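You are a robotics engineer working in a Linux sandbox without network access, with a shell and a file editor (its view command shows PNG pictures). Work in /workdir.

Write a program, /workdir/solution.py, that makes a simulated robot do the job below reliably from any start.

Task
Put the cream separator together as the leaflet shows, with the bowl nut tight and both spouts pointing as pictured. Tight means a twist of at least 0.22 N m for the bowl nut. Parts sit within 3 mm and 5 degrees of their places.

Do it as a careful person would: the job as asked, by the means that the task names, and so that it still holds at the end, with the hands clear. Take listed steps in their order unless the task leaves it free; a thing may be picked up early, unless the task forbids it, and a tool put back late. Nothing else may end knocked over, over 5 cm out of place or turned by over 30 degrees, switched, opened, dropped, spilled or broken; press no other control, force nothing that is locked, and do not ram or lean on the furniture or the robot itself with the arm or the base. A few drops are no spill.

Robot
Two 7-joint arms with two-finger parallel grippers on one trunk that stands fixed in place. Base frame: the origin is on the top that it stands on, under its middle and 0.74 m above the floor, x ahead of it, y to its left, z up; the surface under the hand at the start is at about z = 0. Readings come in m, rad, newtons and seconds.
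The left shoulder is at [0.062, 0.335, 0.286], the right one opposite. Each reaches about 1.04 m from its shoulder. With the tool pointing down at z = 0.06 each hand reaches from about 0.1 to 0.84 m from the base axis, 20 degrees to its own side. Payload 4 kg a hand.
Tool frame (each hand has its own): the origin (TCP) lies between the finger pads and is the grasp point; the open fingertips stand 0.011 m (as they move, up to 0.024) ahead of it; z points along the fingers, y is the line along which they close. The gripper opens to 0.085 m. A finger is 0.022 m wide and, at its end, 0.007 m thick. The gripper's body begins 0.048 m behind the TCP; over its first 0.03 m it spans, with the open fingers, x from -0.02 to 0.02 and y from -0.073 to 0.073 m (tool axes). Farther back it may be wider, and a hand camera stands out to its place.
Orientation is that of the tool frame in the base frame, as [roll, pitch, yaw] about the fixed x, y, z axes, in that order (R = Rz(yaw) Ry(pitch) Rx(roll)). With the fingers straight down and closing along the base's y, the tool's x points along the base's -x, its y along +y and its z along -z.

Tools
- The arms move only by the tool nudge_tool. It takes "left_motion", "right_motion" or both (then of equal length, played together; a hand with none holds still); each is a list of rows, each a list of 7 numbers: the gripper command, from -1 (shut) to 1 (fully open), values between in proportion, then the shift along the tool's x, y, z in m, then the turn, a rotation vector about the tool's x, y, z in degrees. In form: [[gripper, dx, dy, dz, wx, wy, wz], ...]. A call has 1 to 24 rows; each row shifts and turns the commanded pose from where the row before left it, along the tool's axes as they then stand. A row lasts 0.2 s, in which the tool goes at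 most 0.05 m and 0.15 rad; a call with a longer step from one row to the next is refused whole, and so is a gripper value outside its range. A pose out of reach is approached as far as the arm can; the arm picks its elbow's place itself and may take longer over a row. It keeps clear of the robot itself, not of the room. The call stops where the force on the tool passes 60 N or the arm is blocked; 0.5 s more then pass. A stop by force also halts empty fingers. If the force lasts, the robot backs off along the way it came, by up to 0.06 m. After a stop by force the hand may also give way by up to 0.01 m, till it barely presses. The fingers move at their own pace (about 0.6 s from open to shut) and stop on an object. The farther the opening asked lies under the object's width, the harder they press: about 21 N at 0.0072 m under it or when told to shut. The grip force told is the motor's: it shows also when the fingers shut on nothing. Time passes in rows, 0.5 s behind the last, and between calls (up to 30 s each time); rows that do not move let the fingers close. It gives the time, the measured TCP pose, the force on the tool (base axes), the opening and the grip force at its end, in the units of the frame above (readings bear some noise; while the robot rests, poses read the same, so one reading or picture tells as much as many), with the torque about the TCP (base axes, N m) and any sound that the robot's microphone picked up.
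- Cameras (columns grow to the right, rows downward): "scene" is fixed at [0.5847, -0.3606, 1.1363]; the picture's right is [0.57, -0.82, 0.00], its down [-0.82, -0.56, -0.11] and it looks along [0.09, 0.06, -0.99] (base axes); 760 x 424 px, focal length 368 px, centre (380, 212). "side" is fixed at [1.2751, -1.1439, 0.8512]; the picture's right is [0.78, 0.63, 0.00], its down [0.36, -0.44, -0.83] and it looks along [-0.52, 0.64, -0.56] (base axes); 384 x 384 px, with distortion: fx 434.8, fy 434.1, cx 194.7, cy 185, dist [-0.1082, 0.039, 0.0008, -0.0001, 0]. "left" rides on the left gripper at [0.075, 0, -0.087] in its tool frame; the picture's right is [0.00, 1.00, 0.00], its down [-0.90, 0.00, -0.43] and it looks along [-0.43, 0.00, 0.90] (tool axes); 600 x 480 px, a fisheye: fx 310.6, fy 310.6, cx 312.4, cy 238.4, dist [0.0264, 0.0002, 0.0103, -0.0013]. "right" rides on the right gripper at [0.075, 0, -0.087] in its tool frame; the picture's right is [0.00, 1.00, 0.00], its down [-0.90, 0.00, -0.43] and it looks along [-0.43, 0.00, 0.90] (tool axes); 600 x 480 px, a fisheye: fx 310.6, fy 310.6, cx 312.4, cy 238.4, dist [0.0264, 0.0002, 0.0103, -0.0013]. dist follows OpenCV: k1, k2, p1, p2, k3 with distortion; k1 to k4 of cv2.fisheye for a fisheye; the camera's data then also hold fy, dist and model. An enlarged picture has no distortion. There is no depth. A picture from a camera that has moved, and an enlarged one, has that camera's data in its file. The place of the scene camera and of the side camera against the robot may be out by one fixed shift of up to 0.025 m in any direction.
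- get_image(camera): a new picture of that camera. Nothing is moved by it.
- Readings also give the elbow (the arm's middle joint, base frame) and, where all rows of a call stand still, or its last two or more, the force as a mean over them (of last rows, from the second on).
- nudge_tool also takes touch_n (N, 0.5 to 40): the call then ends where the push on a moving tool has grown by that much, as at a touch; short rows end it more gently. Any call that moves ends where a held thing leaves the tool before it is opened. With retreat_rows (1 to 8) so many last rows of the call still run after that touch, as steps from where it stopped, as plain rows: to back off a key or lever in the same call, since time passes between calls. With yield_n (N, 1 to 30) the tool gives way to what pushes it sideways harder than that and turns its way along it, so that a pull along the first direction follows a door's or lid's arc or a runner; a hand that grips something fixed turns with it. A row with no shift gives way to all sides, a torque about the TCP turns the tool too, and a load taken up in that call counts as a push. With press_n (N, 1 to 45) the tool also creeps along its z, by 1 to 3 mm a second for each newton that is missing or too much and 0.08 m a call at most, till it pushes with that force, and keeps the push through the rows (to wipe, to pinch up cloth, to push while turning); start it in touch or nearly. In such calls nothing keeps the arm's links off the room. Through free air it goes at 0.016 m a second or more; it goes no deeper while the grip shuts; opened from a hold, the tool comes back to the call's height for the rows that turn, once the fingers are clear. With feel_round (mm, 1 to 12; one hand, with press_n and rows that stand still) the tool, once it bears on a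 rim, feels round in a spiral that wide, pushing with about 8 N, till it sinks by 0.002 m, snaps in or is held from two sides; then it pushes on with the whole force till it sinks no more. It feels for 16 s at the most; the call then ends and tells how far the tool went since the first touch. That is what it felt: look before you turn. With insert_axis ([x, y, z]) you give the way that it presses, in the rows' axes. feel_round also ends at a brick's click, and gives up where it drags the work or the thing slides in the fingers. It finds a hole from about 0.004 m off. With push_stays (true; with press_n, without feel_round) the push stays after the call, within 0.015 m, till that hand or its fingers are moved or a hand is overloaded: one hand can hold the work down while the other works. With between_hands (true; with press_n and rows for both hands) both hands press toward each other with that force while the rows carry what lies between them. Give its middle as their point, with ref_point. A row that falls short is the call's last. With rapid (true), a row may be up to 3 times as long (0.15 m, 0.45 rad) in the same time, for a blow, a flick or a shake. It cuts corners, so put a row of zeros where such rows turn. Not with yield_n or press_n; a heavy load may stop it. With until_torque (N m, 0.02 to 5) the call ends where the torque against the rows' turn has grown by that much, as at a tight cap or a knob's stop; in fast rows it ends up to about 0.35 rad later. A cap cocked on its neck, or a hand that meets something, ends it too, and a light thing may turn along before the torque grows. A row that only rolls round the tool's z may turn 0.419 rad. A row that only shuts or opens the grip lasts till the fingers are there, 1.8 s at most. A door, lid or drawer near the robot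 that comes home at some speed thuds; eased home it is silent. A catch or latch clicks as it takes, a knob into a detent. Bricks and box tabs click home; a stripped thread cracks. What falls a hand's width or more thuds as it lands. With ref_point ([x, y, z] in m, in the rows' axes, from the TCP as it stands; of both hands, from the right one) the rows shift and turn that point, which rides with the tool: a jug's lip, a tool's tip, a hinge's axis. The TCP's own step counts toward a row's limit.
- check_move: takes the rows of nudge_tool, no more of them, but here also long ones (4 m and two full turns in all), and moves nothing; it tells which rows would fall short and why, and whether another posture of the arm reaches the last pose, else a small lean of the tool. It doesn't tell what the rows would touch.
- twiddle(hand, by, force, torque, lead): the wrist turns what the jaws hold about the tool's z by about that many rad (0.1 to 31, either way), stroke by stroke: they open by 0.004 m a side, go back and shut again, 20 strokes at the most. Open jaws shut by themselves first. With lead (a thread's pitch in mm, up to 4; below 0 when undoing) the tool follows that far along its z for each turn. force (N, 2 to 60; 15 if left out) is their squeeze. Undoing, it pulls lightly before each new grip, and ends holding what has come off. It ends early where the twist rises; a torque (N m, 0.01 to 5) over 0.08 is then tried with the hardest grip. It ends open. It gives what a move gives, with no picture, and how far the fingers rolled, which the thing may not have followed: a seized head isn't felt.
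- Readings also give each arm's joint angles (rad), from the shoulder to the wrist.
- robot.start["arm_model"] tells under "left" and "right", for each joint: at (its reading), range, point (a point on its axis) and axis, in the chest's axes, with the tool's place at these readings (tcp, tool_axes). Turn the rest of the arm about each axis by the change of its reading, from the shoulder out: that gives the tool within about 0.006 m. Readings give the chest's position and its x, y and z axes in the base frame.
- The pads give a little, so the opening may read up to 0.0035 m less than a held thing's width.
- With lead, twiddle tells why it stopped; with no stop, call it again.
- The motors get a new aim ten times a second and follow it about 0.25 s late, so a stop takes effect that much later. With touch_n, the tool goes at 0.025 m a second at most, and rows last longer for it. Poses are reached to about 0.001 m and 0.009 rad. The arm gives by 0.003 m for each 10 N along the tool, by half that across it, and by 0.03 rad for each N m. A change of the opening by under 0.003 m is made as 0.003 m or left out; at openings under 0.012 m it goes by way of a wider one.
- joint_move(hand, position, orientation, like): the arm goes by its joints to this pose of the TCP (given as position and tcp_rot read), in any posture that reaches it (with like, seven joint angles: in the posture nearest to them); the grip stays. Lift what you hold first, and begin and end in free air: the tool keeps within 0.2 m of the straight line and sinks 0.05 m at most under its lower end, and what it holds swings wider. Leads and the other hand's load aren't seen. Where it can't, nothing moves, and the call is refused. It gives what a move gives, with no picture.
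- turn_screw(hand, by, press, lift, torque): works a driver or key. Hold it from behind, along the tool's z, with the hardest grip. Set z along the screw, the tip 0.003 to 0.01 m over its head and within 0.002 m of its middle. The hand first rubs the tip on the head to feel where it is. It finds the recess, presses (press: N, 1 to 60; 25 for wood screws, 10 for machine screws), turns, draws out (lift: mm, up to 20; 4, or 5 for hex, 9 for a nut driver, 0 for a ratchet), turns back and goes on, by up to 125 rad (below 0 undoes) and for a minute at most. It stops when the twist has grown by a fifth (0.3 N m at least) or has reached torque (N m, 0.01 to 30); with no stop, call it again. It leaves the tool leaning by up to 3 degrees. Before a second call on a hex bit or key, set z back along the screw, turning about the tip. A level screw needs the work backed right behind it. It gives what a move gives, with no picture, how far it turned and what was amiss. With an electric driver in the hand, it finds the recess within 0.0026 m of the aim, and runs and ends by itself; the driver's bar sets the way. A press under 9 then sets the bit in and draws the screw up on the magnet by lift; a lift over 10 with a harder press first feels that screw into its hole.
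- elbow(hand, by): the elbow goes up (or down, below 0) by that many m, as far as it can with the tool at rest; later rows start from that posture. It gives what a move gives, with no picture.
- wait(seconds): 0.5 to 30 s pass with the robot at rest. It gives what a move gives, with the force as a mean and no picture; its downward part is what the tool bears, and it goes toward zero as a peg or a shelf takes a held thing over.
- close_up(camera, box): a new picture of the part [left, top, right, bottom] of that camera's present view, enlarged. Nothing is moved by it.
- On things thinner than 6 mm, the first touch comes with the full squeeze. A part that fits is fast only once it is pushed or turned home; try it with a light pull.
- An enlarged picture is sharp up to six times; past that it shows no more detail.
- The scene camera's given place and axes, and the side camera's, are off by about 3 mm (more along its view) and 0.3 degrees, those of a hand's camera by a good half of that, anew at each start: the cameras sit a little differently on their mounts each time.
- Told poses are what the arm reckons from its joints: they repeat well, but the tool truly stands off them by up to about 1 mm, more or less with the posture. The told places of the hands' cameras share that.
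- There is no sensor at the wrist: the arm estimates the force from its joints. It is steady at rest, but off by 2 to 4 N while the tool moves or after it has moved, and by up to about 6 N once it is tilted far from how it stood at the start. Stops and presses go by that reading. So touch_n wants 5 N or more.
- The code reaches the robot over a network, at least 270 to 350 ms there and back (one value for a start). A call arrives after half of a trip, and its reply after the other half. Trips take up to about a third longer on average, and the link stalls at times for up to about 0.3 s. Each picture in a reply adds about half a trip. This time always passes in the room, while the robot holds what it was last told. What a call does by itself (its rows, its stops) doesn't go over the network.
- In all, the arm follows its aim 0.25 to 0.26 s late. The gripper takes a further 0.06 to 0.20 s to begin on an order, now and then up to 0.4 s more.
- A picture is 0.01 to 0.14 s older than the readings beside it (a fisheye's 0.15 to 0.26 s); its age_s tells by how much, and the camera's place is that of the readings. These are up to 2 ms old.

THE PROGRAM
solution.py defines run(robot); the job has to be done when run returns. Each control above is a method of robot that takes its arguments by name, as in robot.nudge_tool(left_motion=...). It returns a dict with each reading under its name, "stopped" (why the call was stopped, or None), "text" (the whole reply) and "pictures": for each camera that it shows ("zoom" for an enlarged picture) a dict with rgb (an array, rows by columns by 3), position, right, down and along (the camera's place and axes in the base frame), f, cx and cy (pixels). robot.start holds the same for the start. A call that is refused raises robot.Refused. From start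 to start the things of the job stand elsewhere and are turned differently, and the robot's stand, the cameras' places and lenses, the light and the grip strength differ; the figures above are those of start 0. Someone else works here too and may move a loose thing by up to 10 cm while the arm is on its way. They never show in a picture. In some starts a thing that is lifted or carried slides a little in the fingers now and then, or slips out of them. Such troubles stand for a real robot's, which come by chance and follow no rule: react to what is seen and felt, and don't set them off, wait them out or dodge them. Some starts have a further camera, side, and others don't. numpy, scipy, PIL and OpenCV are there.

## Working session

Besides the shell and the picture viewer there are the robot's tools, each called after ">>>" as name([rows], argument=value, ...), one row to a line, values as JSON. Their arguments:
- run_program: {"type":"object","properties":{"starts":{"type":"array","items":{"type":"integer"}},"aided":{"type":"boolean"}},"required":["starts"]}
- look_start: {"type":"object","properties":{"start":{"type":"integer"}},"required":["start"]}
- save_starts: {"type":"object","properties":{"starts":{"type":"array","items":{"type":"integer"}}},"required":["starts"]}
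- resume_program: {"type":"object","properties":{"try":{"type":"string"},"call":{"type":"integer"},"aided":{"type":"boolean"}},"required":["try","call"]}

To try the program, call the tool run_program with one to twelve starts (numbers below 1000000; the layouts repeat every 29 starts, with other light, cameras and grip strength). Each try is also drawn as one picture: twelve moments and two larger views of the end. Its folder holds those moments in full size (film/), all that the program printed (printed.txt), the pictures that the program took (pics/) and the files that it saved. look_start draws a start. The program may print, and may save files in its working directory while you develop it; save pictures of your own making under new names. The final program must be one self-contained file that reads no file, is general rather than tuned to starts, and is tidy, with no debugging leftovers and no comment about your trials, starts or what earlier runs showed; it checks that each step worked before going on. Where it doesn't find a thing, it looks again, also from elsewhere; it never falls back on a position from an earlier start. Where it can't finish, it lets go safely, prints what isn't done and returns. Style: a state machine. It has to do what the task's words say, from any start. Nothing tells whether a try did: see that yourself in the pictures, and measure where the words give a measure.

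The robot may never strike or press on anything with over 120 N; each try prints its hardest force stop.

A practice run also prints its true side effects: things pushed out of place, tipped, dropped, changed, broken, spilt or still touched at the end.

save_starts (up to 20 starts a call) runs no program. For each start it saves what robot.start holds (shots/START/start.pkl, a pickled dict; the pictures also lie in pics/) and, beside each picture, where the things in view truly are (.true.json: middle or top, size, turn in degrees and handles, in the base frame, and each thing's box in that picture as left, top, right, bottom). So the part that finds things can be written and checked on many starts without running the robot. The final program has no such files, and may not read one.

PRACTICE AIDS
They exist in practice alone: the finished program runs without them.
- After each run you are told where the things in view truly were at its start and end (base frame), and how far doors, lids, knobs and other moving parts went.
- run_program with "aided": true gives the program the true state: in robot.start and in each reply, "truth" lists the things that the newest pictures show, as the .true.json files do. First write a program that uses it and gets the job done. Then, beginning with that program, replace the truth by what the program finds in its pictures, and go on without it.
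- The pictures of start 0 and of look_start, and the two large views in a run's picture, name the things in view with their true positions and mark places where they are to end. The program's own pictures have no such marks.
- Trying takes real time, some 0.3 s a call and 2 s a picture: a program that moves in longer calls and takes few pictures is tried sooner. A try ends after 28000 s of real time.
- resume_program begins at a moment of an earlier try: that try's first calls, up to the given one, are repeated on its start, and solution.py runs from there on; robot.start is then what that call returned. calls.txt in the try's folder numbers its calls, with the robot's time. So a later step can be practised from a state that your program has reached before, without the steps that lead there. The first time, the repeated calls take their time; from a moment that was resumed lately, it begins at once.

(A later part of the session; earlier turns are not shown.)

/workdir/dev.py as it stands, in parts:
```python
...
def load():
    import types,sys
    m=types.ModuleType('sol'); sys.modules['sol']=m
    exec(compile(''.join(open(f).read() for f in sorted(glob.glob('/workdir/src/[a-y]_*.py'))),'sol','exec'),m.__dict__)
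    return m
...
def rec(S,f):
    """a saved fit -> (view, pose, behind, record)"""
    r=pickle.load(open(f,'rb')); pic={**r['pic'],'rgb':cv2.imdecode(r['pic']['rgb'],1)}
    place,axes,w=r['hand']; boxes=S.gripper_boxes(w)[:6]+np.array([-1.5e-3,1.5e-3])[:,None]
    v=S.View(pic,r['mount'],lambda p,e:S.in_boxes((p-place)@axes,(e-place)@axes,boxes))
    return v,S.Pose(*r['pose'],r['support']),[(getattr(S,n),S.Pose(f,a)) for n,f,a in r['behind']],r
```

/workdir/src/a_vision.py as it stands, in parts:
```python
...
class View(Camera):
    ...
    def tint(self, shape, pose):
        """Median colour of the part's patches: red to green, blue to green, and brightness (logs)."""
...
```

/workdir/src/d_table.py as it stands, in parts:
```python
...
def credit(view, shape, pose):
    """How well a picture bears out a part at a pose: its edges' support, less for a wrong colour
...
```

```bash
cd /workdir && cat src/a_vision.py
```

```text
"""Assembles the cream separator in the leaflet's order.

Every part is a body of revolution. It is found and measured by fitting its
circular edges to pictures of the hand cameras: where it lies, how it sits in
the fingers, and how it sits on the stand afterwards. Lengths are in metres,
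except in the drawings of the parts, which are in millimetres.
"""
from collections import Counter
from dataclasses import dataclass, field, replace
from enum import Enum, auto
from itertools import product

import cv2
import numpy as np
from scipy import fft, ndimage
from scipy.spatial.transform import Rotation

cv2.setNumThreads(1)

MM = 1e-3
UP = np.array([0.0, 0.0, 1.0])


# ---------------------------------------------------------------- geometry

def unit(v):
    return v / np.linalg.norm(v, axis=-1, keepdims=True)


def wrap(angle, period=360.0):
    return (angle + period / 2) % period - period / 2


def heading(degrees):
    return np.array([np.cos(np.radians(degrees)), np.sin(np.radians(degrees)), 0.0])


def bearing(v):
    return float(np.degrees(np.arctan2(v[1], v[0])))


def turn(axis, degrees):
    return Rotation.from_rotvec(np.radians(degrees) * np.asarray(axis, float)).as_matrix()


def swing(a, b):
    """The smallest rotation that takes direction a to direction b."""
    axis = np.cross(a, b)
    size = np.linalg.norm(axis)
    if size < 1e-9:
        return np.eye(3) if a @ b > 0 else turn([1, 0, 0], 180)
    return Rotation.from_rotvec(axis / size * np.arctan2(size, a @ b)).as_matrix()


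def at_height(p, z):
    return np.array([p[0], p[1], z])


def apart(a, b):
    """Distance of two points as seen from above."""
    return float(np.hypot(a[0] - b[0], a[1] - b[1]))


def circle(radius, z, count):
    t = np.linspace(0, 2 * np.pi, count, endpoint=False)
    return np.stack([radius * np.cos(t), radius * np.sin(t), np.full_like(t, z)], 1)


@dataclass
class Pose:
    """Where a round part is: the middle of its foot, and its axis."""
    foot: np.ndarray
    axis: np.ndarray = field(default_factory=UP.copy)
    support: float = 0.0

    @property
    def tilt(self):
        return float(np.degrees(np.arccos(np.clip(self.axis[2], -1, 1))))

    def along(self, height):
        return self.foot + self.axis * height

    def tipped(self, pivot, angles=(0, 12, 24)):
        """Poses that are tipped from this one by the angles, to all sides, about a point."""
        frame = swing(UP, self.axis)
        axes = [frame @ point for angle in np.radians(angles)
                for point in circle(np.sin(angle), np.cos(angle), int(30 * np.sin(angle)) or 1)]
        return [Pose(pivot + swing(self.axis, axis) @ (self.foot - pivot), axis) for axis in axes]


class Shape:
    """Drawing of a round part: its cross-section, its circular edges (radius,
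    height), its straight walls (radius, from, to) and patches of its colour."""
    CELL = 0.25 * MM

    def __init__(self, section, rings, walls=(), colour=None, patches=()):
        self.section = np.array(section, float) * MM
        self.rings = np.array(rings, float).reshape(-1, 2) * MM
        self.walls = np.array(walls, float).reshape(-1, 3) * MM
        self.patches = np.array(patches, float).reshape(-1, 2) * MM
        self.colour = colour
        self.radius, self.height = self.section.max(0)
        margin = 4
        mirrored = np.round(self.section / self.CELL).astype(np.int32) + margin
        mirrored[self.section[:, 0] == 0, 0] = 0
        solid = np.zeros(mirrored.max(0)[::-1] + margin, np.uint8)
        cv2.fillPoly(solid, [mirrored], 1)
        self.solid = cv2.erode(solid, np.ones((5, 5), np.uint8))[margin:, margin:] > 0

    def hides(self, points, eye):
        """Which points the part's own body hides from the eye, all in the part's frame."""
        reach = np.arange(1.2 * MM, np.hypot(2 * self.radius, self.height), 0.6 * MM)
        q = points[:, None] + unit(eye - points)[:, None] * reach[None, :, None]
        rows, cols = self.solid.shape
        row = np.round(q[..., 2] / self.CELL).astype(int)
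        col = np.minimum(np.round(np.hypot(q[..., 0], q[..., 1]) / self.CELL).astype(int), cols - 1)
        inside = (row >= 0) & (row < rows)
        return (self.solid[np.clip(row, 0, rows - 1), col] & inside).any(1)

    def outline(self, eye):
        """Points on the edges that the eye sees, with their directions, in the part's frame."""
        points, tangents = [], []
        for radius, z in self.rings:
            points.append(circle(radius, z, int(28 + 1100 * radius)))
            tangents.append(np.cross(UP, points[-1]) / radius)
        off = np.hypot(eye[0], eye[1])
        for radius, low, high in self.walls:
            if off > 1.3 * radius:
                z = np.linspace(low, high, int(4 + (high - low) / (4 * MM)))
                for side in (-1, 1):
                    t = np.arctan2(eye[1], eye[0]) + side * np.arccos(radius / off)
                    points.append(np.stack([np.full_like(z, radius * np.cos(t)),
                                            np.full_like(z, radius * np.sin(t)), z], 1))
                    tangents.append(np.tile(UP, (len(z), 1)))
        points, tangents = np.concatenate(points), np.concatenate(tangents)
        seen = ~self.hides(points, eye)
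        return points[seen], tangents[seen]


def in_boxes(points, eye, boxes):
    """Which points have one of the boxes (low corner, high corner) between them and the eye."""
    hit = np.zeros(len(points), bool)
    ray = points - eye
    ray = np.where(np.abs(ray) < 1e-9, 1e-9, ray)
    for low, high in boxes:
        a, b = (low - eye) / ray, (high - eye) / ray
        enter, leave = np.minimum(a, b).max(1), np.maximum(a, b).min(1)
        hit |= (enter < leave) & (enter < 1) & (leave > 0)
    return hit


# ------------------------------------------------------------------ vision

def sample(image, uv):
    grid = uv.reshape(-1, uv.shape[-2], 2).astype(np.float32)
    values = cv2.remap(image, grid, None, cv2.INTER_LINEAR, borderMode=cv2.BORDER_CONSTANT)
    return values.reshape(*uv.shape[:-1], -1)


def gradients(rgb, blur):
    soft = cv2.GaussianBlur(np.sqrt(rgb.astype(np.float32) + 8), (0, 0), blur)
    return cv2.Sobel(soft, -1, 1, 0) / 8, cv2.Sobel(soft, -1, 0, 1) / 8


def grain(gx, gy, contrast):
    """Direction of the edge at each pixel as a doubled angle, at most 1 in size."""
    xx, yy, xy = (gx * gx).sum(-1), (gy * gy).sum(-1), (gx * gy).sum(-1)
    return ((xx - yy + 2j * xy) / (xx + yy + contrast ** 2)).astype(np.complex64)


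class Camera:
    """Projection of a picture, with the camera's place corrected by its measured mount."""

    def __init__(self, picture, mount):
        told = Rotation.from_matrix(np.array([picture[k] for k in ("right", "down", "along")]).T)
        self.eye = np.asarray(picture["position"]) + told.apply(mount[:3])
        self.axes = (told * Rotation.from_rotvec(mount[3:])).as_matrix()
        self.focus = np.array([picture["f"], picture.get("fy", picture["f"])])
        self.centre = np.array([picture["cx"], picture["cy"]])
        self.fisheye = picture["dist"] if picture.get("model") == "fisheye" else None
        self.size = np.array(picture["rgb"].shape[1::-1])

    def pixels(self, points):
        q = (points - self.eye) @ self.axes
        if self.fisheye is None:
            return self.centre + self.focus * q[..., :2] / np.maximum(q[..., 2:], 1e-3)
        off = np.linalg.norm(q[..., :2], axis=-1, keepdims=True) + 1e-12
        angle = np.arctan2(off, q[..., 2:])
        bent = angle * (1 + sum(k * angle ** (2 * i + 2) for i, k in enumerate(self.fisheye)))
        return self.centre + self.focus * q[..., :2] / off * bent

    def shows(self, points, margin=4):
        uv = self.pixels(points)
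        return ((uv > margin) & (uv < self.size - 1 - margin)).all(-1)


class View(Camera):
    """An enlarged picture in which parts are searched and measured."""

    def __init__(self, picture, mount, blocked=None):
        super().__init__(picture, mount)
        self.rgb = picture["rgb"]
        self.blocked = blocked or (lambda points, eye: np.zeros(len(points), bool))
        self.gx, self.gy = gradients(self.rgb, 1.0)
        half = cv2.resize(self.rgb, None, fx=0.5, fy=0.5, interpolation=cv2.INTER_AREA)
        self.coarse = ndimage.gaussian_filter(grain(*gradients(half, 0.7), 0.22), 0.8)

    def scale(self, point):
        """Pixels to the metre at a point."""
        return self.focus[0] / max((point - self.eye) @ self.axes[:, 2], 0.02)

    def edges_of(self, shape, pose, behind=()):
        """The part's edge points and directions that should show in the picture."""
        frame = swing(UP, pose.axis)
        points, tangents = shape.outline((self.eye - pose.foot) @ frame)
        points, tangents = pose.foot + points @ frame.T, tangents @ frame.T
        seen = self.clear(points, behind)
        return points[seen], tangents[seen]

    def clear(self, points, behind=()):
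        seen = self.shows(points) & ~self.blocked(points, self.eye)
        for shape, pose in behind:
            frame = swing(UP, pose.axis)
            local, eye = (points - pose.foot) @ frame, (self.eye - pose.foot) @ frame
            sight = unit(eye - local)
            skip = np.maximum(-local[:, 2:], 0) / np.maximum(sight[:, 2:], 0.2)
            seen &= ~shape.hides(local + sight * skip, eye)
        return seen

    def normals(self, points, tangents):
        uv = self.pixels(points)
        along = unit(self.pixels(points + 0.1 * MM * tangents) - uv + 1e-12)
        return uv, along[:, ::-1] * [1, -1]

    def nearest_edges(self, uv, normal, window):
        """Signed distance from each pixel along its normal to the likeliest edge; nan if none."""
        steps = np.arange(-window - 1, window + 1.01, 0.5)
        line = uv[:, None] + steps[None, :, None] * normal[:, None]
        gx, gy = sample(self.gx, line), sample(self.gy, line)
        nx, ny = normal[:, None, :1], normal[:, None, 1:]
        across = np.linalg.norm(gx * nx + gy * ny, axis=-1)
        clean = (across - 2 * np.linalg.norm(gy * nx - gx * ny, axis=-1))[:, 1:-1]
        peak = (across[:, 1:-1] >= across[:, :-2]) & (across[:, 1:-1] > across[:, 2:]) & (clean > 0.07)
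        merit = np.where(peak, np.tanh(clean / 0.3) * np.exp(-1.2 * (steps[1:-1] / window) ** 2), 0)
        row, best = np.arange(len(uv)), merit.argmax(1) + 1
        a, b, c = across[row, best - 1], across[row, best], across[row, best + 1]
        offset = steps[best] + 0.25 * (a - c) / np.minimum(a - 2 * b + c, -1e-9)
        return np.where(merit.max(1) > 0, offset, np.nan)

    def support(self, points, tangents):
        """Share of the points that lie on an edge of the picture."""
        if len(points) < 12:
            return 0.0
        slack = float(np.clip(0.2 * MM * self.scale(points.mean(0)), 0.9, 2.0))
        return float(np.mean(np.abs(self.nearest_edges(*self.normals(points, tangents), 2.5)) < slack))

    def slide(self, shape, pose, reach, behind):
        """Shifts a pose across the line of sight to where its edges match best."""
        points, tangents = self.edges_of(shape, pose, behind)
        if len(points) < 20:
            return -1.0, pose
        uv, normal = self.normals(points, tangents)
        scale = self.scale(points.mean(0))
        span = int(reach * scale / 2) + 1
        padded = np.pad(self.coarse, span + 1)
        total = np.zeros((2 * span + 1,) * 2, np.complex64)
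        wanted = ((normal[:, 0] - 1j * normal[:, 1]) ** 2).astype(np.complex64)
        for (u, v), direction in zip(np.round((uv - 0.5) / 2).astype(int) + 1, wanted):
            total += padded[v:v + 2 * span + 1, u:u + 2 * span + 1] * direction
        v, u = np.unravel_index(total.real.argmax(), total.shape)
        shift = self.axes[:, :2] @ (np.array([u, v]) - span) * 2 / scale
        return total.real[v, u] / (len(uv) + 20), replace(pose, foot=pose.foot + shift)

    def refine(self, shape, pose, prior, slack, lean, behind, pinch):
        """Gauss-Newton fit of a pose to the nearest edges. The prior holds the height to within slack (m) and the
        axis to within lean (degrees). A point at which the wall is pinched can only slide along the wall."""
        foot, axis = pose.foot.copy(), pose.axis.copy()
        for window in (7, 5, 4, 3, 2.5, 2.5):
            points, tangents = self.edges_of(shape, Pose(foot, axis), behind)
            if len(points) < 20:
                return Pose(foot, axis)
            uv, normal = self.normals(points, tangents)
            offset = self.nearest_edges(uv, normal, window)
            found = np.isfinite(offset)
            if found.sum() < 12:
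                return Pose(foot, axis)
            points, uv, normal, offset = points[found], uv[found], normal[found], offset[found]
            pivots = swing(UP, axis)[:, :2].T
            motions = [*np.eye(3)] + [np.cross(pivot, points - foot) for pivot in pivots]
            slope = np.stack([((self.pixels(points + 1e-5 * m) - uv) * normal).sum(1) / 1e-5 for m in motions], 1)
            stiff = np.diag([1 / 0.02, 1 / 0.02, 1 / slack] + [1 / np.radians(lean)] * 2) ** 2
            pull = stiff @ [0, 0, prior.foot[2] - foot[2], *(pivots @ np.cross(axis, prior.axis))]
            if pinch is not None:
                arm = swing(prior.axis, axis) @ (pinch - prior.foot)
                across = np.array([axis, unit(arm)]) / (0.07 * MM)
                tie = across @ np.c_[np.eye(3), np.cross(pivots, arm).T]
                stiff, pull = stiff + tie.T @ tie, pull + tie.T @ across @ (pinch - foot - arm)
            step = np.zeros(5)
            for _ in range(4):
                weight = 0.3 / (1 + ((offset - slope @ step) / (0.25 * window)) ** 2)
                step = np.linalg.solve(slope.T @ (slope * weight[:, None]) + stiff, slope.T @ (weight * offset) + pull)
            foot = foot + step[:3]
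            axis = Rotation.from_rotvec(step[3:] @ pivots).apply(axis)
        pose = Pose(foot, axis)
        return replace(pose, support=self.support(*self.edges_of(shape, pose, behind)))

    def fit(self, shape, guesses, reach=5 * MM, depth=5 * MM, slack=5 * MM, lean=1.0, behind=(), pinch=None):
        """The best pose within reach (across the sight) and depth (along it) of any guess."""
        tried = []
        for guess in guesses:
            middle = guess.along(shape.rings[:, 1].mean())
            distance = np.linalg.norm(middle - self.eye)
            pitch = 3.0 * distance / (shape.rings[:, 0].max() * self.scale(middle))
            for k in range(-int(depth / pitch + 0.5), int(depth / pitch + 0.5) + 1):
                moved = replace(guess, foot=guess.foot + k * pitch * unit(middle - self.eye))
                tried.append((*self.slide(shape, moved, reach, behind), guess))
        tried.sort(key=lambda t: -t[0])
        poses = [self.refine(shape, pose, guess, slack, lean, behind, pinch) for _, pose, guess in tried[:3]]
        return max(poses, key=lambda pose: pose.support)

    def best_turn(self, lines, pose, angles, behind=()):
        """Of the angles about the pose's axis, the one at which the lines (pairs of
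        points in the part's frame, or a function of the eye that gives them) show
        best as edges, and the share of them that does."""
        merits = []
        for angle in angles:
            points, tangents = self.lines_at(lines, pose, angle, behind)
            if len(points) < 12:
                merits.append(0.0)
                continue
            offset = self.nearest_edges(*self.normals(points, tangents), 4.0)
            merits.append(np.nansum(np.exp(-(offset / 2.5) ** 2)) / (len(points) + 10))
        return float(angles[int(np.argmax(merits))]), float(max(merits))

    def lines_at(self, lines, pose, angle, behind=()):
        frame = swing(UP, pose.axis) @ turn(UP, angle)
        if callable(lines):
            lines = lines((self.eye - pose.foot) @ frame)
        lines = pose.foot + lines @ frame.T
        share = np.linspace(0, 1, 14)[None, :, None]
        points = (lines[:, :1] * (1 - share) + lines[:, 1:] * share).reshape(-1, 3)
        tangents = np.repeat(unit(lines[:, 1] - lines[:, 0]), share.size, 0)
        seen = self.clear(points, behind)
        return points[seen], tangents[seen]

    def tint(self, shape, pose):
        """Median colour of the part's patches: red to green, blue to green, and brightness (logs)."""
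        local = np.concatenate([circle(radius, z, 36) for radius, z in shape.patches])
        frame = swing(UP, pose.axis)
        points = pose.foot + local @ frame.T
        points = points[~shape.hides(local, (self.eye - pose.foot) @ frame) & self.clear(points)]
        if len(points) < 5:
            return None
        return log_colour(sample(self.rgb, self.pixels(points)))


class Plan:
    """The edges of a picture laid out on the table's plane, one cell to the millimetre."""

    def __init__(self, view):
        self.view = view
        corners = np.array([[0, 0], [1, 0], [0, 1], [1, 1]]) * view.size
        rays = np.c_[(corners - view.centre) / view.focus, np.ones(4)] @ view.axes.T
        ground = (view.eye + rays * view.eye[2] / np.maximum(-rays[:, 2:], 0.5))[:, :2]
        self.origin = ground.min(0)
        nx, ny = np.ceil((ground.max(0) - self.origin) / MM).astype(int)
        self.cells = np.dstack(np.meshgrid(np.arange(nx), np.arange(ny))).astype(np.float32)
        grid = np.dstack([self.origin + self.cells * MM, np.zeros((ny, nx))])
        soft = cv2.GaussianBlur(view.rgb, (0, 0), max(0.4 * MM * view.scale(grid[ny // 2, nx // 2]), 0.3))
        edges = grain(*gradients(sample(soft, view.pixels(grid)), 0.6), 0.3) * view.shows(grid, 6)
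        self.spectrum = fft.fft2(edges, [fft.next_fast_len(n + 110) for n in (ny, nx)])

    def circles(self, radius):
        """How well a circle of this radius shows around each cell."""
        span = np.arange(-int(radius / MM) - 3, int(radius / MM) + 4)
        spoke = span[None] + 1j * span[:, None]
        band = np.exp(-((np.abs(spoke) - radius / MM) / 0.9) ** 2)
        kernel = np.zeros_like(self.spectrum)
        kernel[np.ix_(span, span)] = band * np.conj(spoke) ** 2 / (np.abs(spoke) ** 2 + 1e-6) / band.sum()
        rows, cols = self.cells.shape[:2]
        return fft.ifft2(self.spectrum * fft.fft2(kernel)).real[:rows, :cols].copy()

    def search(self, shape, levels, count):
        """The likeliest places of an upright part, each as its poses at one or more of the levels."""
        eye, peaks = self.view.eye, []
        under_eye = ((eye[:2] - self.origin) / MM).astype(np.float32)
        for level in levels:
            total, weights = 0.0, 0.0
            for radius, z in shape.rings:
                weight = np.sqrt(radius) * np.mean(~shape.hides(circle(radius, z, 12), np.array([0.06, 0, 0.3])))
                grown = float(eye[2] / (eye[2] - level - z))
                seen_at = under_eye + (self.cells - under_eye) * grown
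                total = total + float(weight) * sample(self.circles(radius * grown), seen_at)[..., 0]
                weights += float(weight)
            total /= weights
            for v, u in np.argwhere((total == cv2.dilate(total, np.ones((15, 15)))) & (total > 0.1)):
                peaks.append((total[v, u], Pose(at_height(self.origin + self.cells[v, u] * MM, level))))
        places = []
        for _, pose in sorted(peaks, key=lambda peak: -peak[0]):
            same = [place for place in places if apart(place[0].foot, pose.foot) < 10 * MM]
            if same:
                same[0].append(pose)
            elif len(places) < count:
                places.append([pose])
        return places


def log_colour(rgb):
    r, g, b = np.log(rgb.reshape(-1, 3).astype(float) + 6).T
    return np.array([np.median(r - g), np.median(b - g), np.median(g)])


def solve_mount(sightings, height):
    """The camera's shift and turn on its mount that makes sightings (view, point) of one
    point agree. The point is known to be at a height."""
    slopes, misses = [], []
    for view, point in sightings:
        sight = unit(point - view.eye)
        weight = (np.eye(3) - 0.7 * np.outer(sight, sight)) / (0.2 * MM)
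        swung = np.cross(view.axes.T, point - view.eye).T
        slopes.append(weight @ np.c_[view.axes, swung, -np.eye(3)])
        misses.append(-weight @ point)
    prior = np.diag([1 / (2 * MM)] * 3 + [1 / 0.003] * 3 + [0, 0, 1 / (0.5 * MM)])
    slope, miss = np.vstack([*slopes, prior]), np.concatenate([*misses, prior[:, 8] * height])
    return np.linalg.lstsq(slope, miss, rcond=None)[0][:6]
```

```bash
cd /workdir && cat x/debug.py; echo ------; cat x/drop.py; echo ------; cat t21.py; echo -----; cat dev.py; echo ----; cat ev.sh; echo ---; cat st.py
```

```text
import os, pickle, sys, time, traceback
np.set_printoptions(precision=1, suppress=True, linewidth=250)
_log = open('log.txt', 'w'); _JOB = []; _N = [0]; _CALLS = [0]; _LAST = [{}]
def note(*a):
    s = ' '.join('%.2f' % x if isinstance(x, float) else str(x) for x in a)
    _log.write('[%d] %s\n' % (_CALLS[0], s)); _log.flush()
def _name(shape): return next(n for n, s in globals().items() if s is shape)
_fit = View.fit
def _spy(view, shape, guesses, *a, **k):
    pose = _fit(view, shape, guesses, *a, **k)
    who = sys._getframe(1).f_code.co_name
    if who != 'sightings':
        note('  fit', who, _name(shape), 'd', (pose.foot - guesses[0].foot) * 1e3, 'at', pose.foot * 1e3, 'tilt %.1f' % pose.tilt, pose.support)
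        os.makedirs('ov', exist_ok=True)
        im = view.rgb[..., ::-1].copy()
        pts, tg = view.edges_of(shape, pose, k.get('behind', ()))
        if len(pts) > 2:
            uv, n = view.normals(pts, tg); off = view.nearest_edges(uv, n, 2.5)
            for (u, v), o in zip(uv, off):
                cv2.circle(im, (int(u * 8), int(v * 8)), 12, (0, 255, 0) if abs(o) < 1.8 else (0, 0, 255), -1, cv2.LINE_AA, 3)
        name = 'ov/%03d_%s_%d' % (_CALLS[0], who, _JOB[0].index)
        while os.path.exists(name + '.jpg'): name += 'b'
        cv2.imwrite(name + '.jpg', im)
        pic = {**view.source, 'rgb': cv2.imencode('.jpg', view.rgb, [1, 97])[1]}
        h = _JOB[0].hand
        pickle.dump(dict(pic=pic, mount=view.mount, shape=_name(shape), guesses=[(g.foot, g.axis) for g in guesses], pose=(pose.foot, pose.axis), support=pose.support,
                         hand=(h.place, h.axes, h.width), args=a[:4], kw={a: b for a, b in k.items() if a != 'behind'},
                         behind=[(_name(sh), p.foot, p.axis) for sh, p in k.get('behind', ())]), open(name + '.pkl', 'wb'))
    return pose
View.fit = _spy
_mt = measure_turn
def measure_turn(view, part, **k):
    ok = _mt(view, part, **k)
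    if sys._getframe(1).f_code.co_name != 'sightings': note('  turn', _name(part.shape), ok, float(part.turn))
    return ok
_vinit = View.__init__
def _vi(self, picture, mount, *a, **k):
    _vinit(self, picture, mount, *a, **k); self.source, self.mount = picture, mount.copy()
View.__init__ = _vi
class _Robot:
    def __init__(s, r): s._r = r; s.start = r.start; s.Refused = r.Refused
    def __getattr__(s, n):
        f = getattr(s._r, n)
        def g(**k):
            _CALLS[0] += 1
            try: r = f(**k)
            except s.Refused as e:
                note('  REFUSED', n, str(e)[:300]); raise
            t = r.get('text', '')
            if 'right_position' in r: _LAST[0] = r
            stop = str(r.get('stopped') or '')
            if 'changed by as much' in stop: note('  touch', np.array(r['right_position']) * 1e3, np.array(r['right_ft_force']))
            elif stop: note('  STOP', n, stop[:200])
            if n == 'twiddle': note('  twiddle', t[t.find('fingers rolled'):][:300].replace('\n', ' | '), np.array(r['right_position']) * 1e3)
            elif 'feel_round' in k or 'press_n' in k: note('  press', {a: b for a, b in k.items() if 'motion' not in a}, np.array(r['right_position']) * 1e3, r['right_tcp_rot'], r['right_ft_force'], ' | '.join(l for l in t.split('\n') if not l.startswith(('left_', 'right_', 'chest', 'time')))[:400])
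            else:
                for w in ('thud', 'click', 'crack', 'sound', 'short by'):
                    if w in t:
                        i = t.index(w); note('  TEXT', n, t[max(0, i - 100):i + 60].replace('\n', ' ')); break
            return r
        return g
def _trace(name):
    f = getattr(Assembly, name)
    def g(self):
        _JOB[:] = [self]
        i = self.index
        try: nxt = f(self)
        except Interrupted as e:
            note('%s(%d) INTERRUPTED' % (name, i), str(e)[:120], self.hand.place * 1e3, 'w %.1f' % (self.hand.width * 1e3), self.hand.joints); raise
        more = []
        if name == 'locate' and self.grasp: more = [self.grasp.hand.side, self.grasp.yaw, self.grasp.side, float(self.grasp.final_yaw)]
        if name == 'pick': more = ['w %.1f' % (self.hand.width * 1e3)]
        if name == 'insert' and self.held: more = [(self.held_pose().foot - self.on_axis(self.step.seat)) * 1e3, 'w %.1f' % (self.hand.width * 1e3)]
        if name in ('pick', 'release'): more += [np.round(np.degrees(self.hand.joints)).astype(int)]
        if name == 'calibrate': more = [self.right.mount * 1e3]
        if name in ('survey', 'search'): more = ['%s %d,%d,%d' % (_name(p.shape), *p.pose.foot * 1e3) for p in self.loose]
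        note('%s(%d) -> %s t=%.0f' % (name, i, nxt.name, _LAST[0].get('time', 0)), *more)
        return nxt
    setattr(Assembly, name, g)
for _s in State:
    if _s is not State.END: _trace(_s.name.lower())
def run(robot):
    Assembly(_Robot(robot)).run()
------
import random
def run(robot):
    job = Assembly(_Robot(robot))
    rng = random.Random(int(abs(robot.start['left_position'][0] * 1e4) + abs(robot.start['right_position'][1] * 1e4)))
    todo = [17, 15, 11, 10, 9, 3, 4, 5, 2, 1, 0, 14, 16, 12, 13]
    dropped = []
    _ch = Assembly.choose
    _ob = Assembly.obstacles
    Assembly.obstacles = lambda self, but=None: np.vstack([_ob(self, but)] + [p.points() for p in dropped])
    def ch(self):
        self.tries.clear(); self.bad_yaws.clear()
        if not todo: return State.FINISH
        self.index = todo.pop(0)
        return _ch(self)
    Assembly.choose = ch
    Assembly.search = lambda self: State.CHOOSE
    def carry(self):
        hand, part = self.hand, self.part
        side = rng.random() < 0.35
        up = rng.uniform(0.08, 0.13) if side else rng.uniform(0, 0.12)
        poses = hand.way([(hand.place + up * UP, hand.axes)], 0.025)
        to = unit(at_height(self.stand.pose.foot - hand.place, 0)) * (rng.uniform(0.05, 0.10) if side else 0)
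        hand.hold = None
        if side:
            hand.follow(poses)
            poses = hand.way([(hand.place + to, hand.axes)], 0.025)
        else:
            poses = hand.way([(hand.place + (up + 0.05) * UP, hand.axes)], 0.025)
        rows = [hand.row((goal - place) @ axes) for (place, axes), (goal, _) in zip(poses, poses[1:])]
        for row in rows[-3:]: row[0] = 2 * min(hand.width + 0.005, 0.085) / 0.085 - 1
        hand.opening = min(hand.width + 0.005, 0.085)
        hand.play(rows)
        self.held = None
        hand.opening = FULLY_OPEN
        where = at_height(part.pose.foot + to * 0.8, 0.02)
        hand.travel((at_height(hand.place, max(hand.place[2], 0.24)), hand.axes))
        axes = attitude(135)
        hand.travel((hand.stance(where, axes, 0.34, 5), axes))
        view = hand.view(where, 0.16)
        note('experiment: dropped', _name(part.shape), 'up %.0f' % (up * 1e3), 'side', to * 1e3)
        os.makedirs('ov', exist_ok=True)
        name = 'ov/drop_%02d_%s' % (self.index, _name(part.shape))
        cv2.imwrite(name + '.jpg', view.rgb[..., ::-1])
        pic = {**view.source, 'rgb': cv2.imencode('.jpg', view.rgb, [1, 97])[1]}
        pickle.dump(dict(pic=pic, mount=view.mount, shape=_name(part.shape), pose=(part.pose.foot, part.pose.axis), support=0, where=where, up=up, to=to,
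                         hand=(hand.place, hand.axes, hand.width), behind=[],
                         known=[(_name(p.shape), p.pose.foot, p.pose.axis) for p in self.loose + self.built + dropped]), open(name + '.pkl', 'wb'))
        dropped.append(part)
        return State.CHOOSE
    Assembly.carry = carry
    job.run()
------
from dev import *
import sys,time
from multiprocessing import Pool
S=load()
def one(f):
    v,pose,_,r=rec(S,f); sh=getattr(S,r['shape']); t=time.time()
    seen=S.fallen_sightings(v,sh,r['where'])
    known=[S.Part(getattr(S,n),S.Pose(a,b)) for n,a,b in r['known']]
    got=S.sort_out(seen,{sh:3},known); m={id(p):c for c,p in seen}
    im=overlay(S,v,[(sh,p.pose) for p in got[:1]]); c=v.pixels(got[0].middle if got else r['where']); h=int(v.scale(r['where'])*0.055)
    im=cv2.resize(cv2.getRectSubPix(im,(2*h,2*h),(float(c[0]),float(c[1]))),(200,200),interpolation=cv2.INTER_AREA)
    return '%s %s %.0fs '%(f[14:16],f[25:-4],time.time()-t)+' | '.join('%.2f %s tilt %.0f'%(m[id(p)],np.round((p.pose.foot-S.at_height(r['where'],0))*1e3).astype(int),p.pose.tilt) for p in got),im
fs=[f for idx in sys.argv[1:] for f in sorted(glob.glob(f'runs/030_start*/ov/drop_{idx}_*.pkl'))]
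out=Pool(4).map(one,fs)
for s,_ in out: print(s)
ims=[i for _,i in out]; ims+=[ims[0]*0]*(-len(ims)%6)
cv2.imwrite('v/m.png',np.vstack([np.hstack(ims[i:i+6]) for i in range(0,len(ims),6)]))
-----
import numpy as np, cv2, pickle, glob
np.set_printoptions(precision=2, suppress=True, linewidth=200)
def load():
    import types,sys
    m=types.ModuleType('sol'); sys.modules['sol']=m
    exec(compile(''.join(open(f).read() for f in sorted(glob.glob('/workdir/src/[a-y]_*.py'))),'sol','exec'),m.__dict__)
    return m
def overlay(S,view,items,k=1):
    im=cv2.resize(view.rgb[...,::-1],None,fx=k,fy=k,interpolation=cv2.INTER_CUBIC).copy()
    for it in items:
        pts,tg=view.edges_of(*it) if isinstance(it[0],S.Shape) else it
        if len(pts)<3: continue
        uv,n=view.normals(pts,tg); off=view.nearest_edges(uv,n,2.5)
        for (u,v),o in zip(uv,off):
            cv2.circle(im,(int(((u+.5)*k-.5)*8),int(((v+.5)*k-.5)*8)),12,(0,255,0) if abs(o)<1.5 else (0,0,255),-1,cv2.LINE_AA,3)
    return im
def rec(S,f):
    """a saved fit -> (view, pose, behind, record)"""
    r=pickle.load(open(f,'rb')); pic={**r['pic'],'rgb':cv2.imdecode(r['pic']['rgb'],1)}
    place,axes,w=r['hand']; boxes=S.gripper_boxes(w)[:6]+np.array([-1.5e-3,1.5e-3])[:,None]
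    v=S.View(pic,r['mount'],lambda p,e:S.in_boxes((p-place)@axes,(e-place)@axes,boxes))
    return v,S.Pose(*r['pose'],r['support']),[(getattr(S,n),S.Pose(f,a)) for n,f,a in r['behind']],r
----
#!/bin/bash
# events of a batch: ev.sh 028 [starts]
b=$1; shift; for d in $( [ $# -gt 0 ] && for s in "$@"; do echo runs/${b}_start$s; done || ls -d runs/${b}_start*); do echo "== $d $(tail -1 $d/printed.txt | cut -c1-50)"; grep -E "experiment|press \{|INTERR|STOP nudge|STOP joint|STOP elbow|REFUSED|TEXT|-> SEARCH|search\(|approach.*-> LOCATE|pick.*-> LOCATE|verify.*-> (LOCATE|SEARCH|NUDGE)|insert.*-> (CARRY|SET)|align.*-> SET|locate.*-> LOCATE|GIVE_UP" $d/log.txt | cut -c1-${W:-150}; done
---
import sys,re,glob,numpy as np,collections
np.set_printoptions(precision=1,suppress=True,linewidth=200)
D=collections.defaultdict(lambda:collections.defaultdict(list))
for f in sum([glob.glob(f'runs/{b}_start*/log.txt') for b in sys.argv[1:]],[]):
    last={}
    for l in open(f):
        m=re.match(r'\[\d+\]\s+fit (\w+) \w+ d \[(.*?)\] at \[(.*?)\] tilt (\S+) (\S+)',l)
        if m:
            v=[*map(float,m[2].split()),float(m[4]),float(m[5])]
            if m[1] not in last or m[1]=='measure': last[m[1]]=v
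            continue
        m=re.match(r'\[\d+\] (\w+)\((\d+)\) -> (\w+) t=\d+ ?(\[(.*?)\])?',l)
        if m:
            for k,v in last.items(): D[int(m[2])][k].append(v)
            last={}
            if m[1]=='insert' and m[5]: D[int(m[2])]['insert'].append([*map(float,m[5].split()),0,0])
for i in sorted(D):
    out=[]
    for k in ('approach','measure_guide','align','insert','verify'):
        a=np.array(D[i][k])
        if not len(a): continue
        s='%s xy%.1f z%.1f..%.1f'%(k[-5:],np.hypot(a[:,0],a[:,1]).max(),a[:,2].min(),a[:,2].max())
        if k!='insert': s+=' t%.1f s%.2f'%(a[:,3].max(),a[:,4].min())
        out.append(s)
    print(i,len(D[i]['verify']),' | '.join(out))
```

```bash
cd /workdir && cat > t22.py <<'EOF'
from dev import *
import sys,collections,re
from multiprocessing import Pool
S=load()
def one(f):
    v,pose,beh,r=rec(S,f); sh=getattr(S,r['shape'])
    t=v.tint(sh,pose)
    return f,r['shape'],pose.support,S.credit(v,sh,pose),t,pose.foot[2]*1e3,pose.tilt
fs=[f for b in ('028','029') for f in sorted(glob.glob(f'runs/{b}_start*/ov/*_verify_*.pkl'))]
out=Pool(2).map(one,fs)
D=collections.defaultdict(list)
for f,n,s,c,t,z,tl in out:
    if s>0.45: D[n].append((s,c/s,*(t if t is not None else [np.nan]*3)))
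for n,a in D.items():
    a=np.array(a); print(n,len(a),'min',np.nanmin(a,0),'max',np.nanmax(a,0),'uncol',(a[:,1]<0.7).sum())
for f,n,s,c,t,z,tl in out:
    if n=='GASKET' and s>0.45 and (t is None or t[2]>4.2): print(f[5:],'%.2f %.2f'%(s,c),t,'%.1f %.1f'%(z,tl))
EOF
python3 t22.py
```

```text
BOTTOM 24 min [ 0.66  1.    0.   -0.16  5.22] max [0.83 1.   0.23 0.   5.56] uncol 0
GASKET 56 min [ 0.48  0.6   0.02 -0.17  3.5 ] max [0.88 1.   0.17 0.05 4.96] uncol 3
DISTRIBUTOR 6 min [ 0.9   1.    0.32 -1.05  4.33] max [ 0.94  1.    0.36 -0.95  4.8 ] uncol 0
DISC 35 min [ 0.65  1.    0.1  -0.15  4.54] max [ 0.84  1.    0.14 -0.09  5.03] uncol 0
COPPER 5 min [ 0.82  1.    0.62 -0.58  3.95] max [ 0.94  1.    0.68 -0.52  4.59] uncol 0
HOOD 5 min [ 0.81  1.    0.13 -0.15  4.51] max [ 0.88  1.    0.22 -0.1   4.8 ] uncol 0
NUT 3 min [ 0.77  1.    0.41 -1.27  4.3 ] max [ 0.8   1.    0.45 -1.2   4.55] uncol 0
SKIM 3 min [ 0.65  1.   -0.17  0.21  3.73] max [ 0.68  1.   -0.1   0.29  3.75] uncol 0
CREAM 3 min [ 0.79  1.    0.16 -0.4   4.42] max [ 0.85  1.    0.2  -0.38  4.68] uncol 0
CHAMBER 3 min [ 0.6   1.    0.11 -0.14  4.47] max [ 0.75  1.    0.19 -0.12  4.62] uncol 0
FLOAT 3 min [ 0.61  1.    0.08 -0.11  4.97] max [ 0.83  1.    0.1  -0.04  5.42] uncol 0
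TANK 3 min [ 0.93  1.    0.12 -0.15  4.58] max [ 0.95  1.    0.19 -0.12  4.73] uncol 0
PLUG 3 min [ 0.75  1.    0.14 -0.09  3.57] max [ 0.87  1.    0.18 -0.04  4.2 ] uncol 0
028_start39/ov/076_verify_1.pkl 0.86 0.86 [0.07 0.   4.35] 87.8 9.5
028_start39/ov/076_verify_1b.pkl 0.88 0.88 [0.07 0.   4.36] 88.1 10.1
029_start29/ov/073_verify_1.pkl 0.83 0.83 [0.08 0.   4.42] 83.5 1.7
029_start35/ov/074_verify_1.pkl 0.48 0.29 [ 0.08 -0.04  4.96] 82.1 2.1
029_start35/ov/074_verify_1b.pkl 0.60 0.36 [ 0.08 -0.05  4.96] 82.5 22.3
029_start35/ov/076_verify_1.pkl 0.61 0.37 [ 0.09 -0.05  4.96] 81.7 2.1
029_start39/ov/069_verify_1.pkl 0.79 0.79 [ 0.08 -0.01  4.26] 82.7 1.6
```

```bash
cd /workdir && cat > t23.py <<'EOF'
from dev import *
import sys,collections,re
from multiprocessing import Pool
S=load()
def one(f):
    v,pose,beh,r=rec(S,f); sh=getattr(S,r['shape'])
    t=v.tint(sh,pose)
    return f,r['shape'],pose.support,t
fs=[f for b in ('027','028','029','030') for i in (1,17) for f in sorted(glob.glob(f'runs/{b}_start*/ov/*_measure_{i}.pkl'))]
out=Pool(2).map(one,fs)
for nm in ('GASKET','PLUG'):
    print(nm,np.sort([t[2] for f,n,s,t in out if n==nm and s>0.55 and t is not None])[::-1][:25])
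EOF
python3 t23.py; cat mock.py | head -80
```

```text
GASKET [4.45 4.44 4.34 4.3  4.29 4.2  4.17 4.14 4.11 4.09 4.09 4.04 4.04 4.03 4.03 4.03 4.02 3.99 3.98 3.96 3.93 3.91 3.87 3.85 3.84]
PLUG [3.95 3.84 3.82 3.74 3.74 3.68 3.64 3.61 3.6  3.58 3.58 3.56 3.53 3.53 3.43 3.43 3.42 3.4  3.14]
"""Kinematic stand-in for the robot and the vision, to exercise the state machine's logic."""
import sys, numpy as np, pickle, json, random, traceback
from scipy.spatial.transform import Rotation as R
from dev import load
S=load(); MM=1e-3
name=lambda sh:next(n for n,v in S.__dict__.items() if v is sh)
class World:
    def __init__(w,seed,trouble):
        w.r=random.Random(seed); w.trouble=trouble; w.t=0; w.calls=0; w.log=[]
        P=lambda sh,x,y,z,t=0:S.Part(sh,S.Pose(np.array([x,y,z])*MM),t)
        j=lambda:w.r.uniform(-15,15); a,b,c,d=j()+15,j(),j()+15,j()
        w.stand=P(S.STAND,542,-190,0,1)
        w.parts=[P(sh,x+a,y+b,z) for sh,x,y,z in [(S.BOTTOM,480,-402,10),(S.GASKET,654,-335,22.5),(S.DISTRIBUTOR,475,-480,10),*[(S.DISC,x,y,22.5) for x in (555,640) for y in (-487,-565,-643)],(S.COPPER,565,-407,22.5),(S.HOOD,470,-558,10),(S.NUT,569,-329,10),(S.FLOAT,649,-413,10),(S.PLUG,465,-636,10)]]
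        w.parts+=[P(S.SKIM,638+c,-13+d,10,143),P(S.CREAM,623+c,191+d,10,-90),P(S.CHAMBER,443+c,-29+d,10),P(S.TANK,447+c,158+d,10)]
        w.start=pickle.load(open('shots/%d/start.pkl'%(seed%29),'rb'))
        w.h={s:dict(p=np.array(w.start[s+'_position']),R=R.from_euler('xyz',w.start[s+'_tcp_rot']).as_matrix(),w=.085,held=None) for s in('left','right')}
        w.placed=[]
    class Refused(Exception): pass
    def reply(w,stop=None):
        w.calls+=1; w.t+=.9
        if w.calls>4000: raise RuntimeError('endless')
        d=dict(stopped=stop,text='',time=w.t)
        for s,h in w.h.items():
            d[s+'_position']=h['p'].tolist(); d[s+'_tcp_rot']=R.from_matrix(h['R']).as_euler('xyz').tolist(); d[s+'_width']=h['w']; d[s+'_joint angles']=S.POSTURES[s]
        return d
    def step_of(w,p):
        return next(s for s in S.STEPS[min(len([q for q in w.placed if q is not p]),17):]+S.STEPS if s.shape is p.shape)
    def drop(w,h):
        p=h['held'][0]; h['held']=None; st=w.step_of(p)
        if S.apart(p.pose.foot,w.stand.pose.foot)<.004:
            z=st.seat+(st.short if p.shape is S.NUT and p.pose.foot[2]>.15 else 0)
            p.pose=S.Pose(S.at_height(w.stand.pose.foot,z*MM)); w.placed.append(p)
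            if w.r.random()<w.trouble*.5 and p.shape is not S.NUT: p.pose=S.Pose(p.pose.foot+[0,0,.006],S.unit(np.array([.12,0,1]))); w.log.append('askew '+name(p.shape))
        elif S.apart(p.pose.foot,w.stand.pose.foot)<.12: p.pose=S.Pose(np.array([.70,-.2+w.r.uniform(-.1,.1),0]))
        else: p.pose=S.Pose(S.at_height(p.pose.foot,.01))
    def nudge_tool(w,left_motion=None,right_motion=None,touch_n=None,**k):
        side='left' if left_motion else 'right'; rows=left_motion or right_motion; h=w.h[side]
        assert 1<=len(rows)<=24; json.dumps(rows)
        for row in rows:
            assert -1<=row[0]<=1 and np.linalg.norm(row[1:4])<=.05 and np.radians(np.linalg.norm(row[4:]))<=.15,row
        if w.r.random()<w.trouble*.02: w.log.append('force stop'); return w.reply('force')
        for row in rows:
            w.t+=max(.2,np.linalg.norm(row[1:4])/.025 if touch_n else 0)
            ask=(row[0]+1)/2*.085
            if h['held'] and ask>h['w']+.001: w.drop(h)
            if not h['held']:
                if ask<.001 and h['w']>.001:
                    for p in [q for q in w.parts if q not in w.placed[:-1]]:
                        st=w.step_of(p); tip=h['p']+h['R']@[np.sign(st.lean)*.011,0,S.fingertips(st.width*MM)]
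                        if abs(S.apart(tip,p.pose.along(st.tips*MM))-st.wall*MM)<.004 and abs(tip[2]-p.pose.foot[2]-st.tips*MM)<.009:
                            h['held']=(p,(p.pose.foot-h['p'])@h['R'],p.pose.axis@h['R'],p.turn-S.tip_and_yaw(h['R'])[1]+w.r.uniform(-4,4)); ask=st.width*MM
                            if p in w.placed: w.placed.remove(p)
                            break
                if abs(ask-.0575)<1e-4:
                    g=w.parts[1]; a=h['R'][:,1]
                    if abs(g.pose.foot[2]-.0225)<1e-6 and S.apart(g.pose.foot,h['p'])<.005: g.pose=S.Pose(g.pose.foot+.006*a-[0,0,.001],S.turn(np.cross(S.UP,a),8)@S.UP)
                h['w']=ask
            p1=h['p']+h['R']@row[1:4]; R1=h['R']@R.from_rotvec(row[4:],degrees=True).as_matrix()
            if np.linalg.norm(p1-.31*R1[:,2]-S.SHOULDERS[side])>.733: w.log.append('short %s %s'%(side,p1.round(3))); return w.reply()
            h['p'],h['R']=p1,R1
            if h['held']:
                p,f,a,key=h['held']; p.pose=S.Pose(h['p']+h['R']@f,h['R']@a); p.turn=key+S.tip_and_yaw(h['R'])[1]; st=w.step_of(p)
                on=S.apart(p.pose.foot,w.stand.pose.foot)<.01
                floor=(st.seat+st.short-(3 if p.shape is S.GASKET else 0))*MM if on else .01
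                if on and touch_n and w.r.random()<w.trouble*.03: w.log.append('jam '+name(p.shape)); return w.reply('touch')
                if p.pose.foot[2]<floor-1e-4 and (h['R']@row[1:4])[2]<0:
                    dz=floor-p.pose.foot[2]; h['p'][2]+=dz; p.pose.foot[2]+=dz; return w.reply('touch')
                if w.r.random()<w.trouble*.01:
                    w.log.append('slip '+name(p.shape)); w.drop(h); h['w']=0; return w.reply('the held thing left the tool')
            elif touch_n and w.r.random()<w.trouble*.05:
                p=min([q for q in w.parts if q not in w.placed] or w.parts,key=lambda p:S.apart(p.pose.foot,h['p']))
                to=S.at_height(p.pose.foot+S.heading(w.r.uniform(0,360))*w.r.uniform(.02,.1),.01)
                if p not in w.placed and p.shape is not S.PLUG and to[0]<.7 and all(S.apart(to,q.pose.foot)>p.extent+q.extent+.005 for q in w.parts+[w.stand] if q is not p):
                    p.pose=S.Pose(to); w.log.append('moved '+name(p.shape))
        return w.reply()
    def twiddle(w,hand,**k):
        h=w.h[hand]; n=next(p for p in w.parts if p.shape is S.NUT); dz=min(.005,n.pose.foot[2]-.144); h['p'][2]-=dz; n.pose.foot[2]-=dz; w.t+=60
        h['held']=None; h['w']=.05
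        if n not in w.placed: w.placed.append(n)
        return w.reply('the twist at the wrist rose to the torque asked for' if dz<.005 else None)
```

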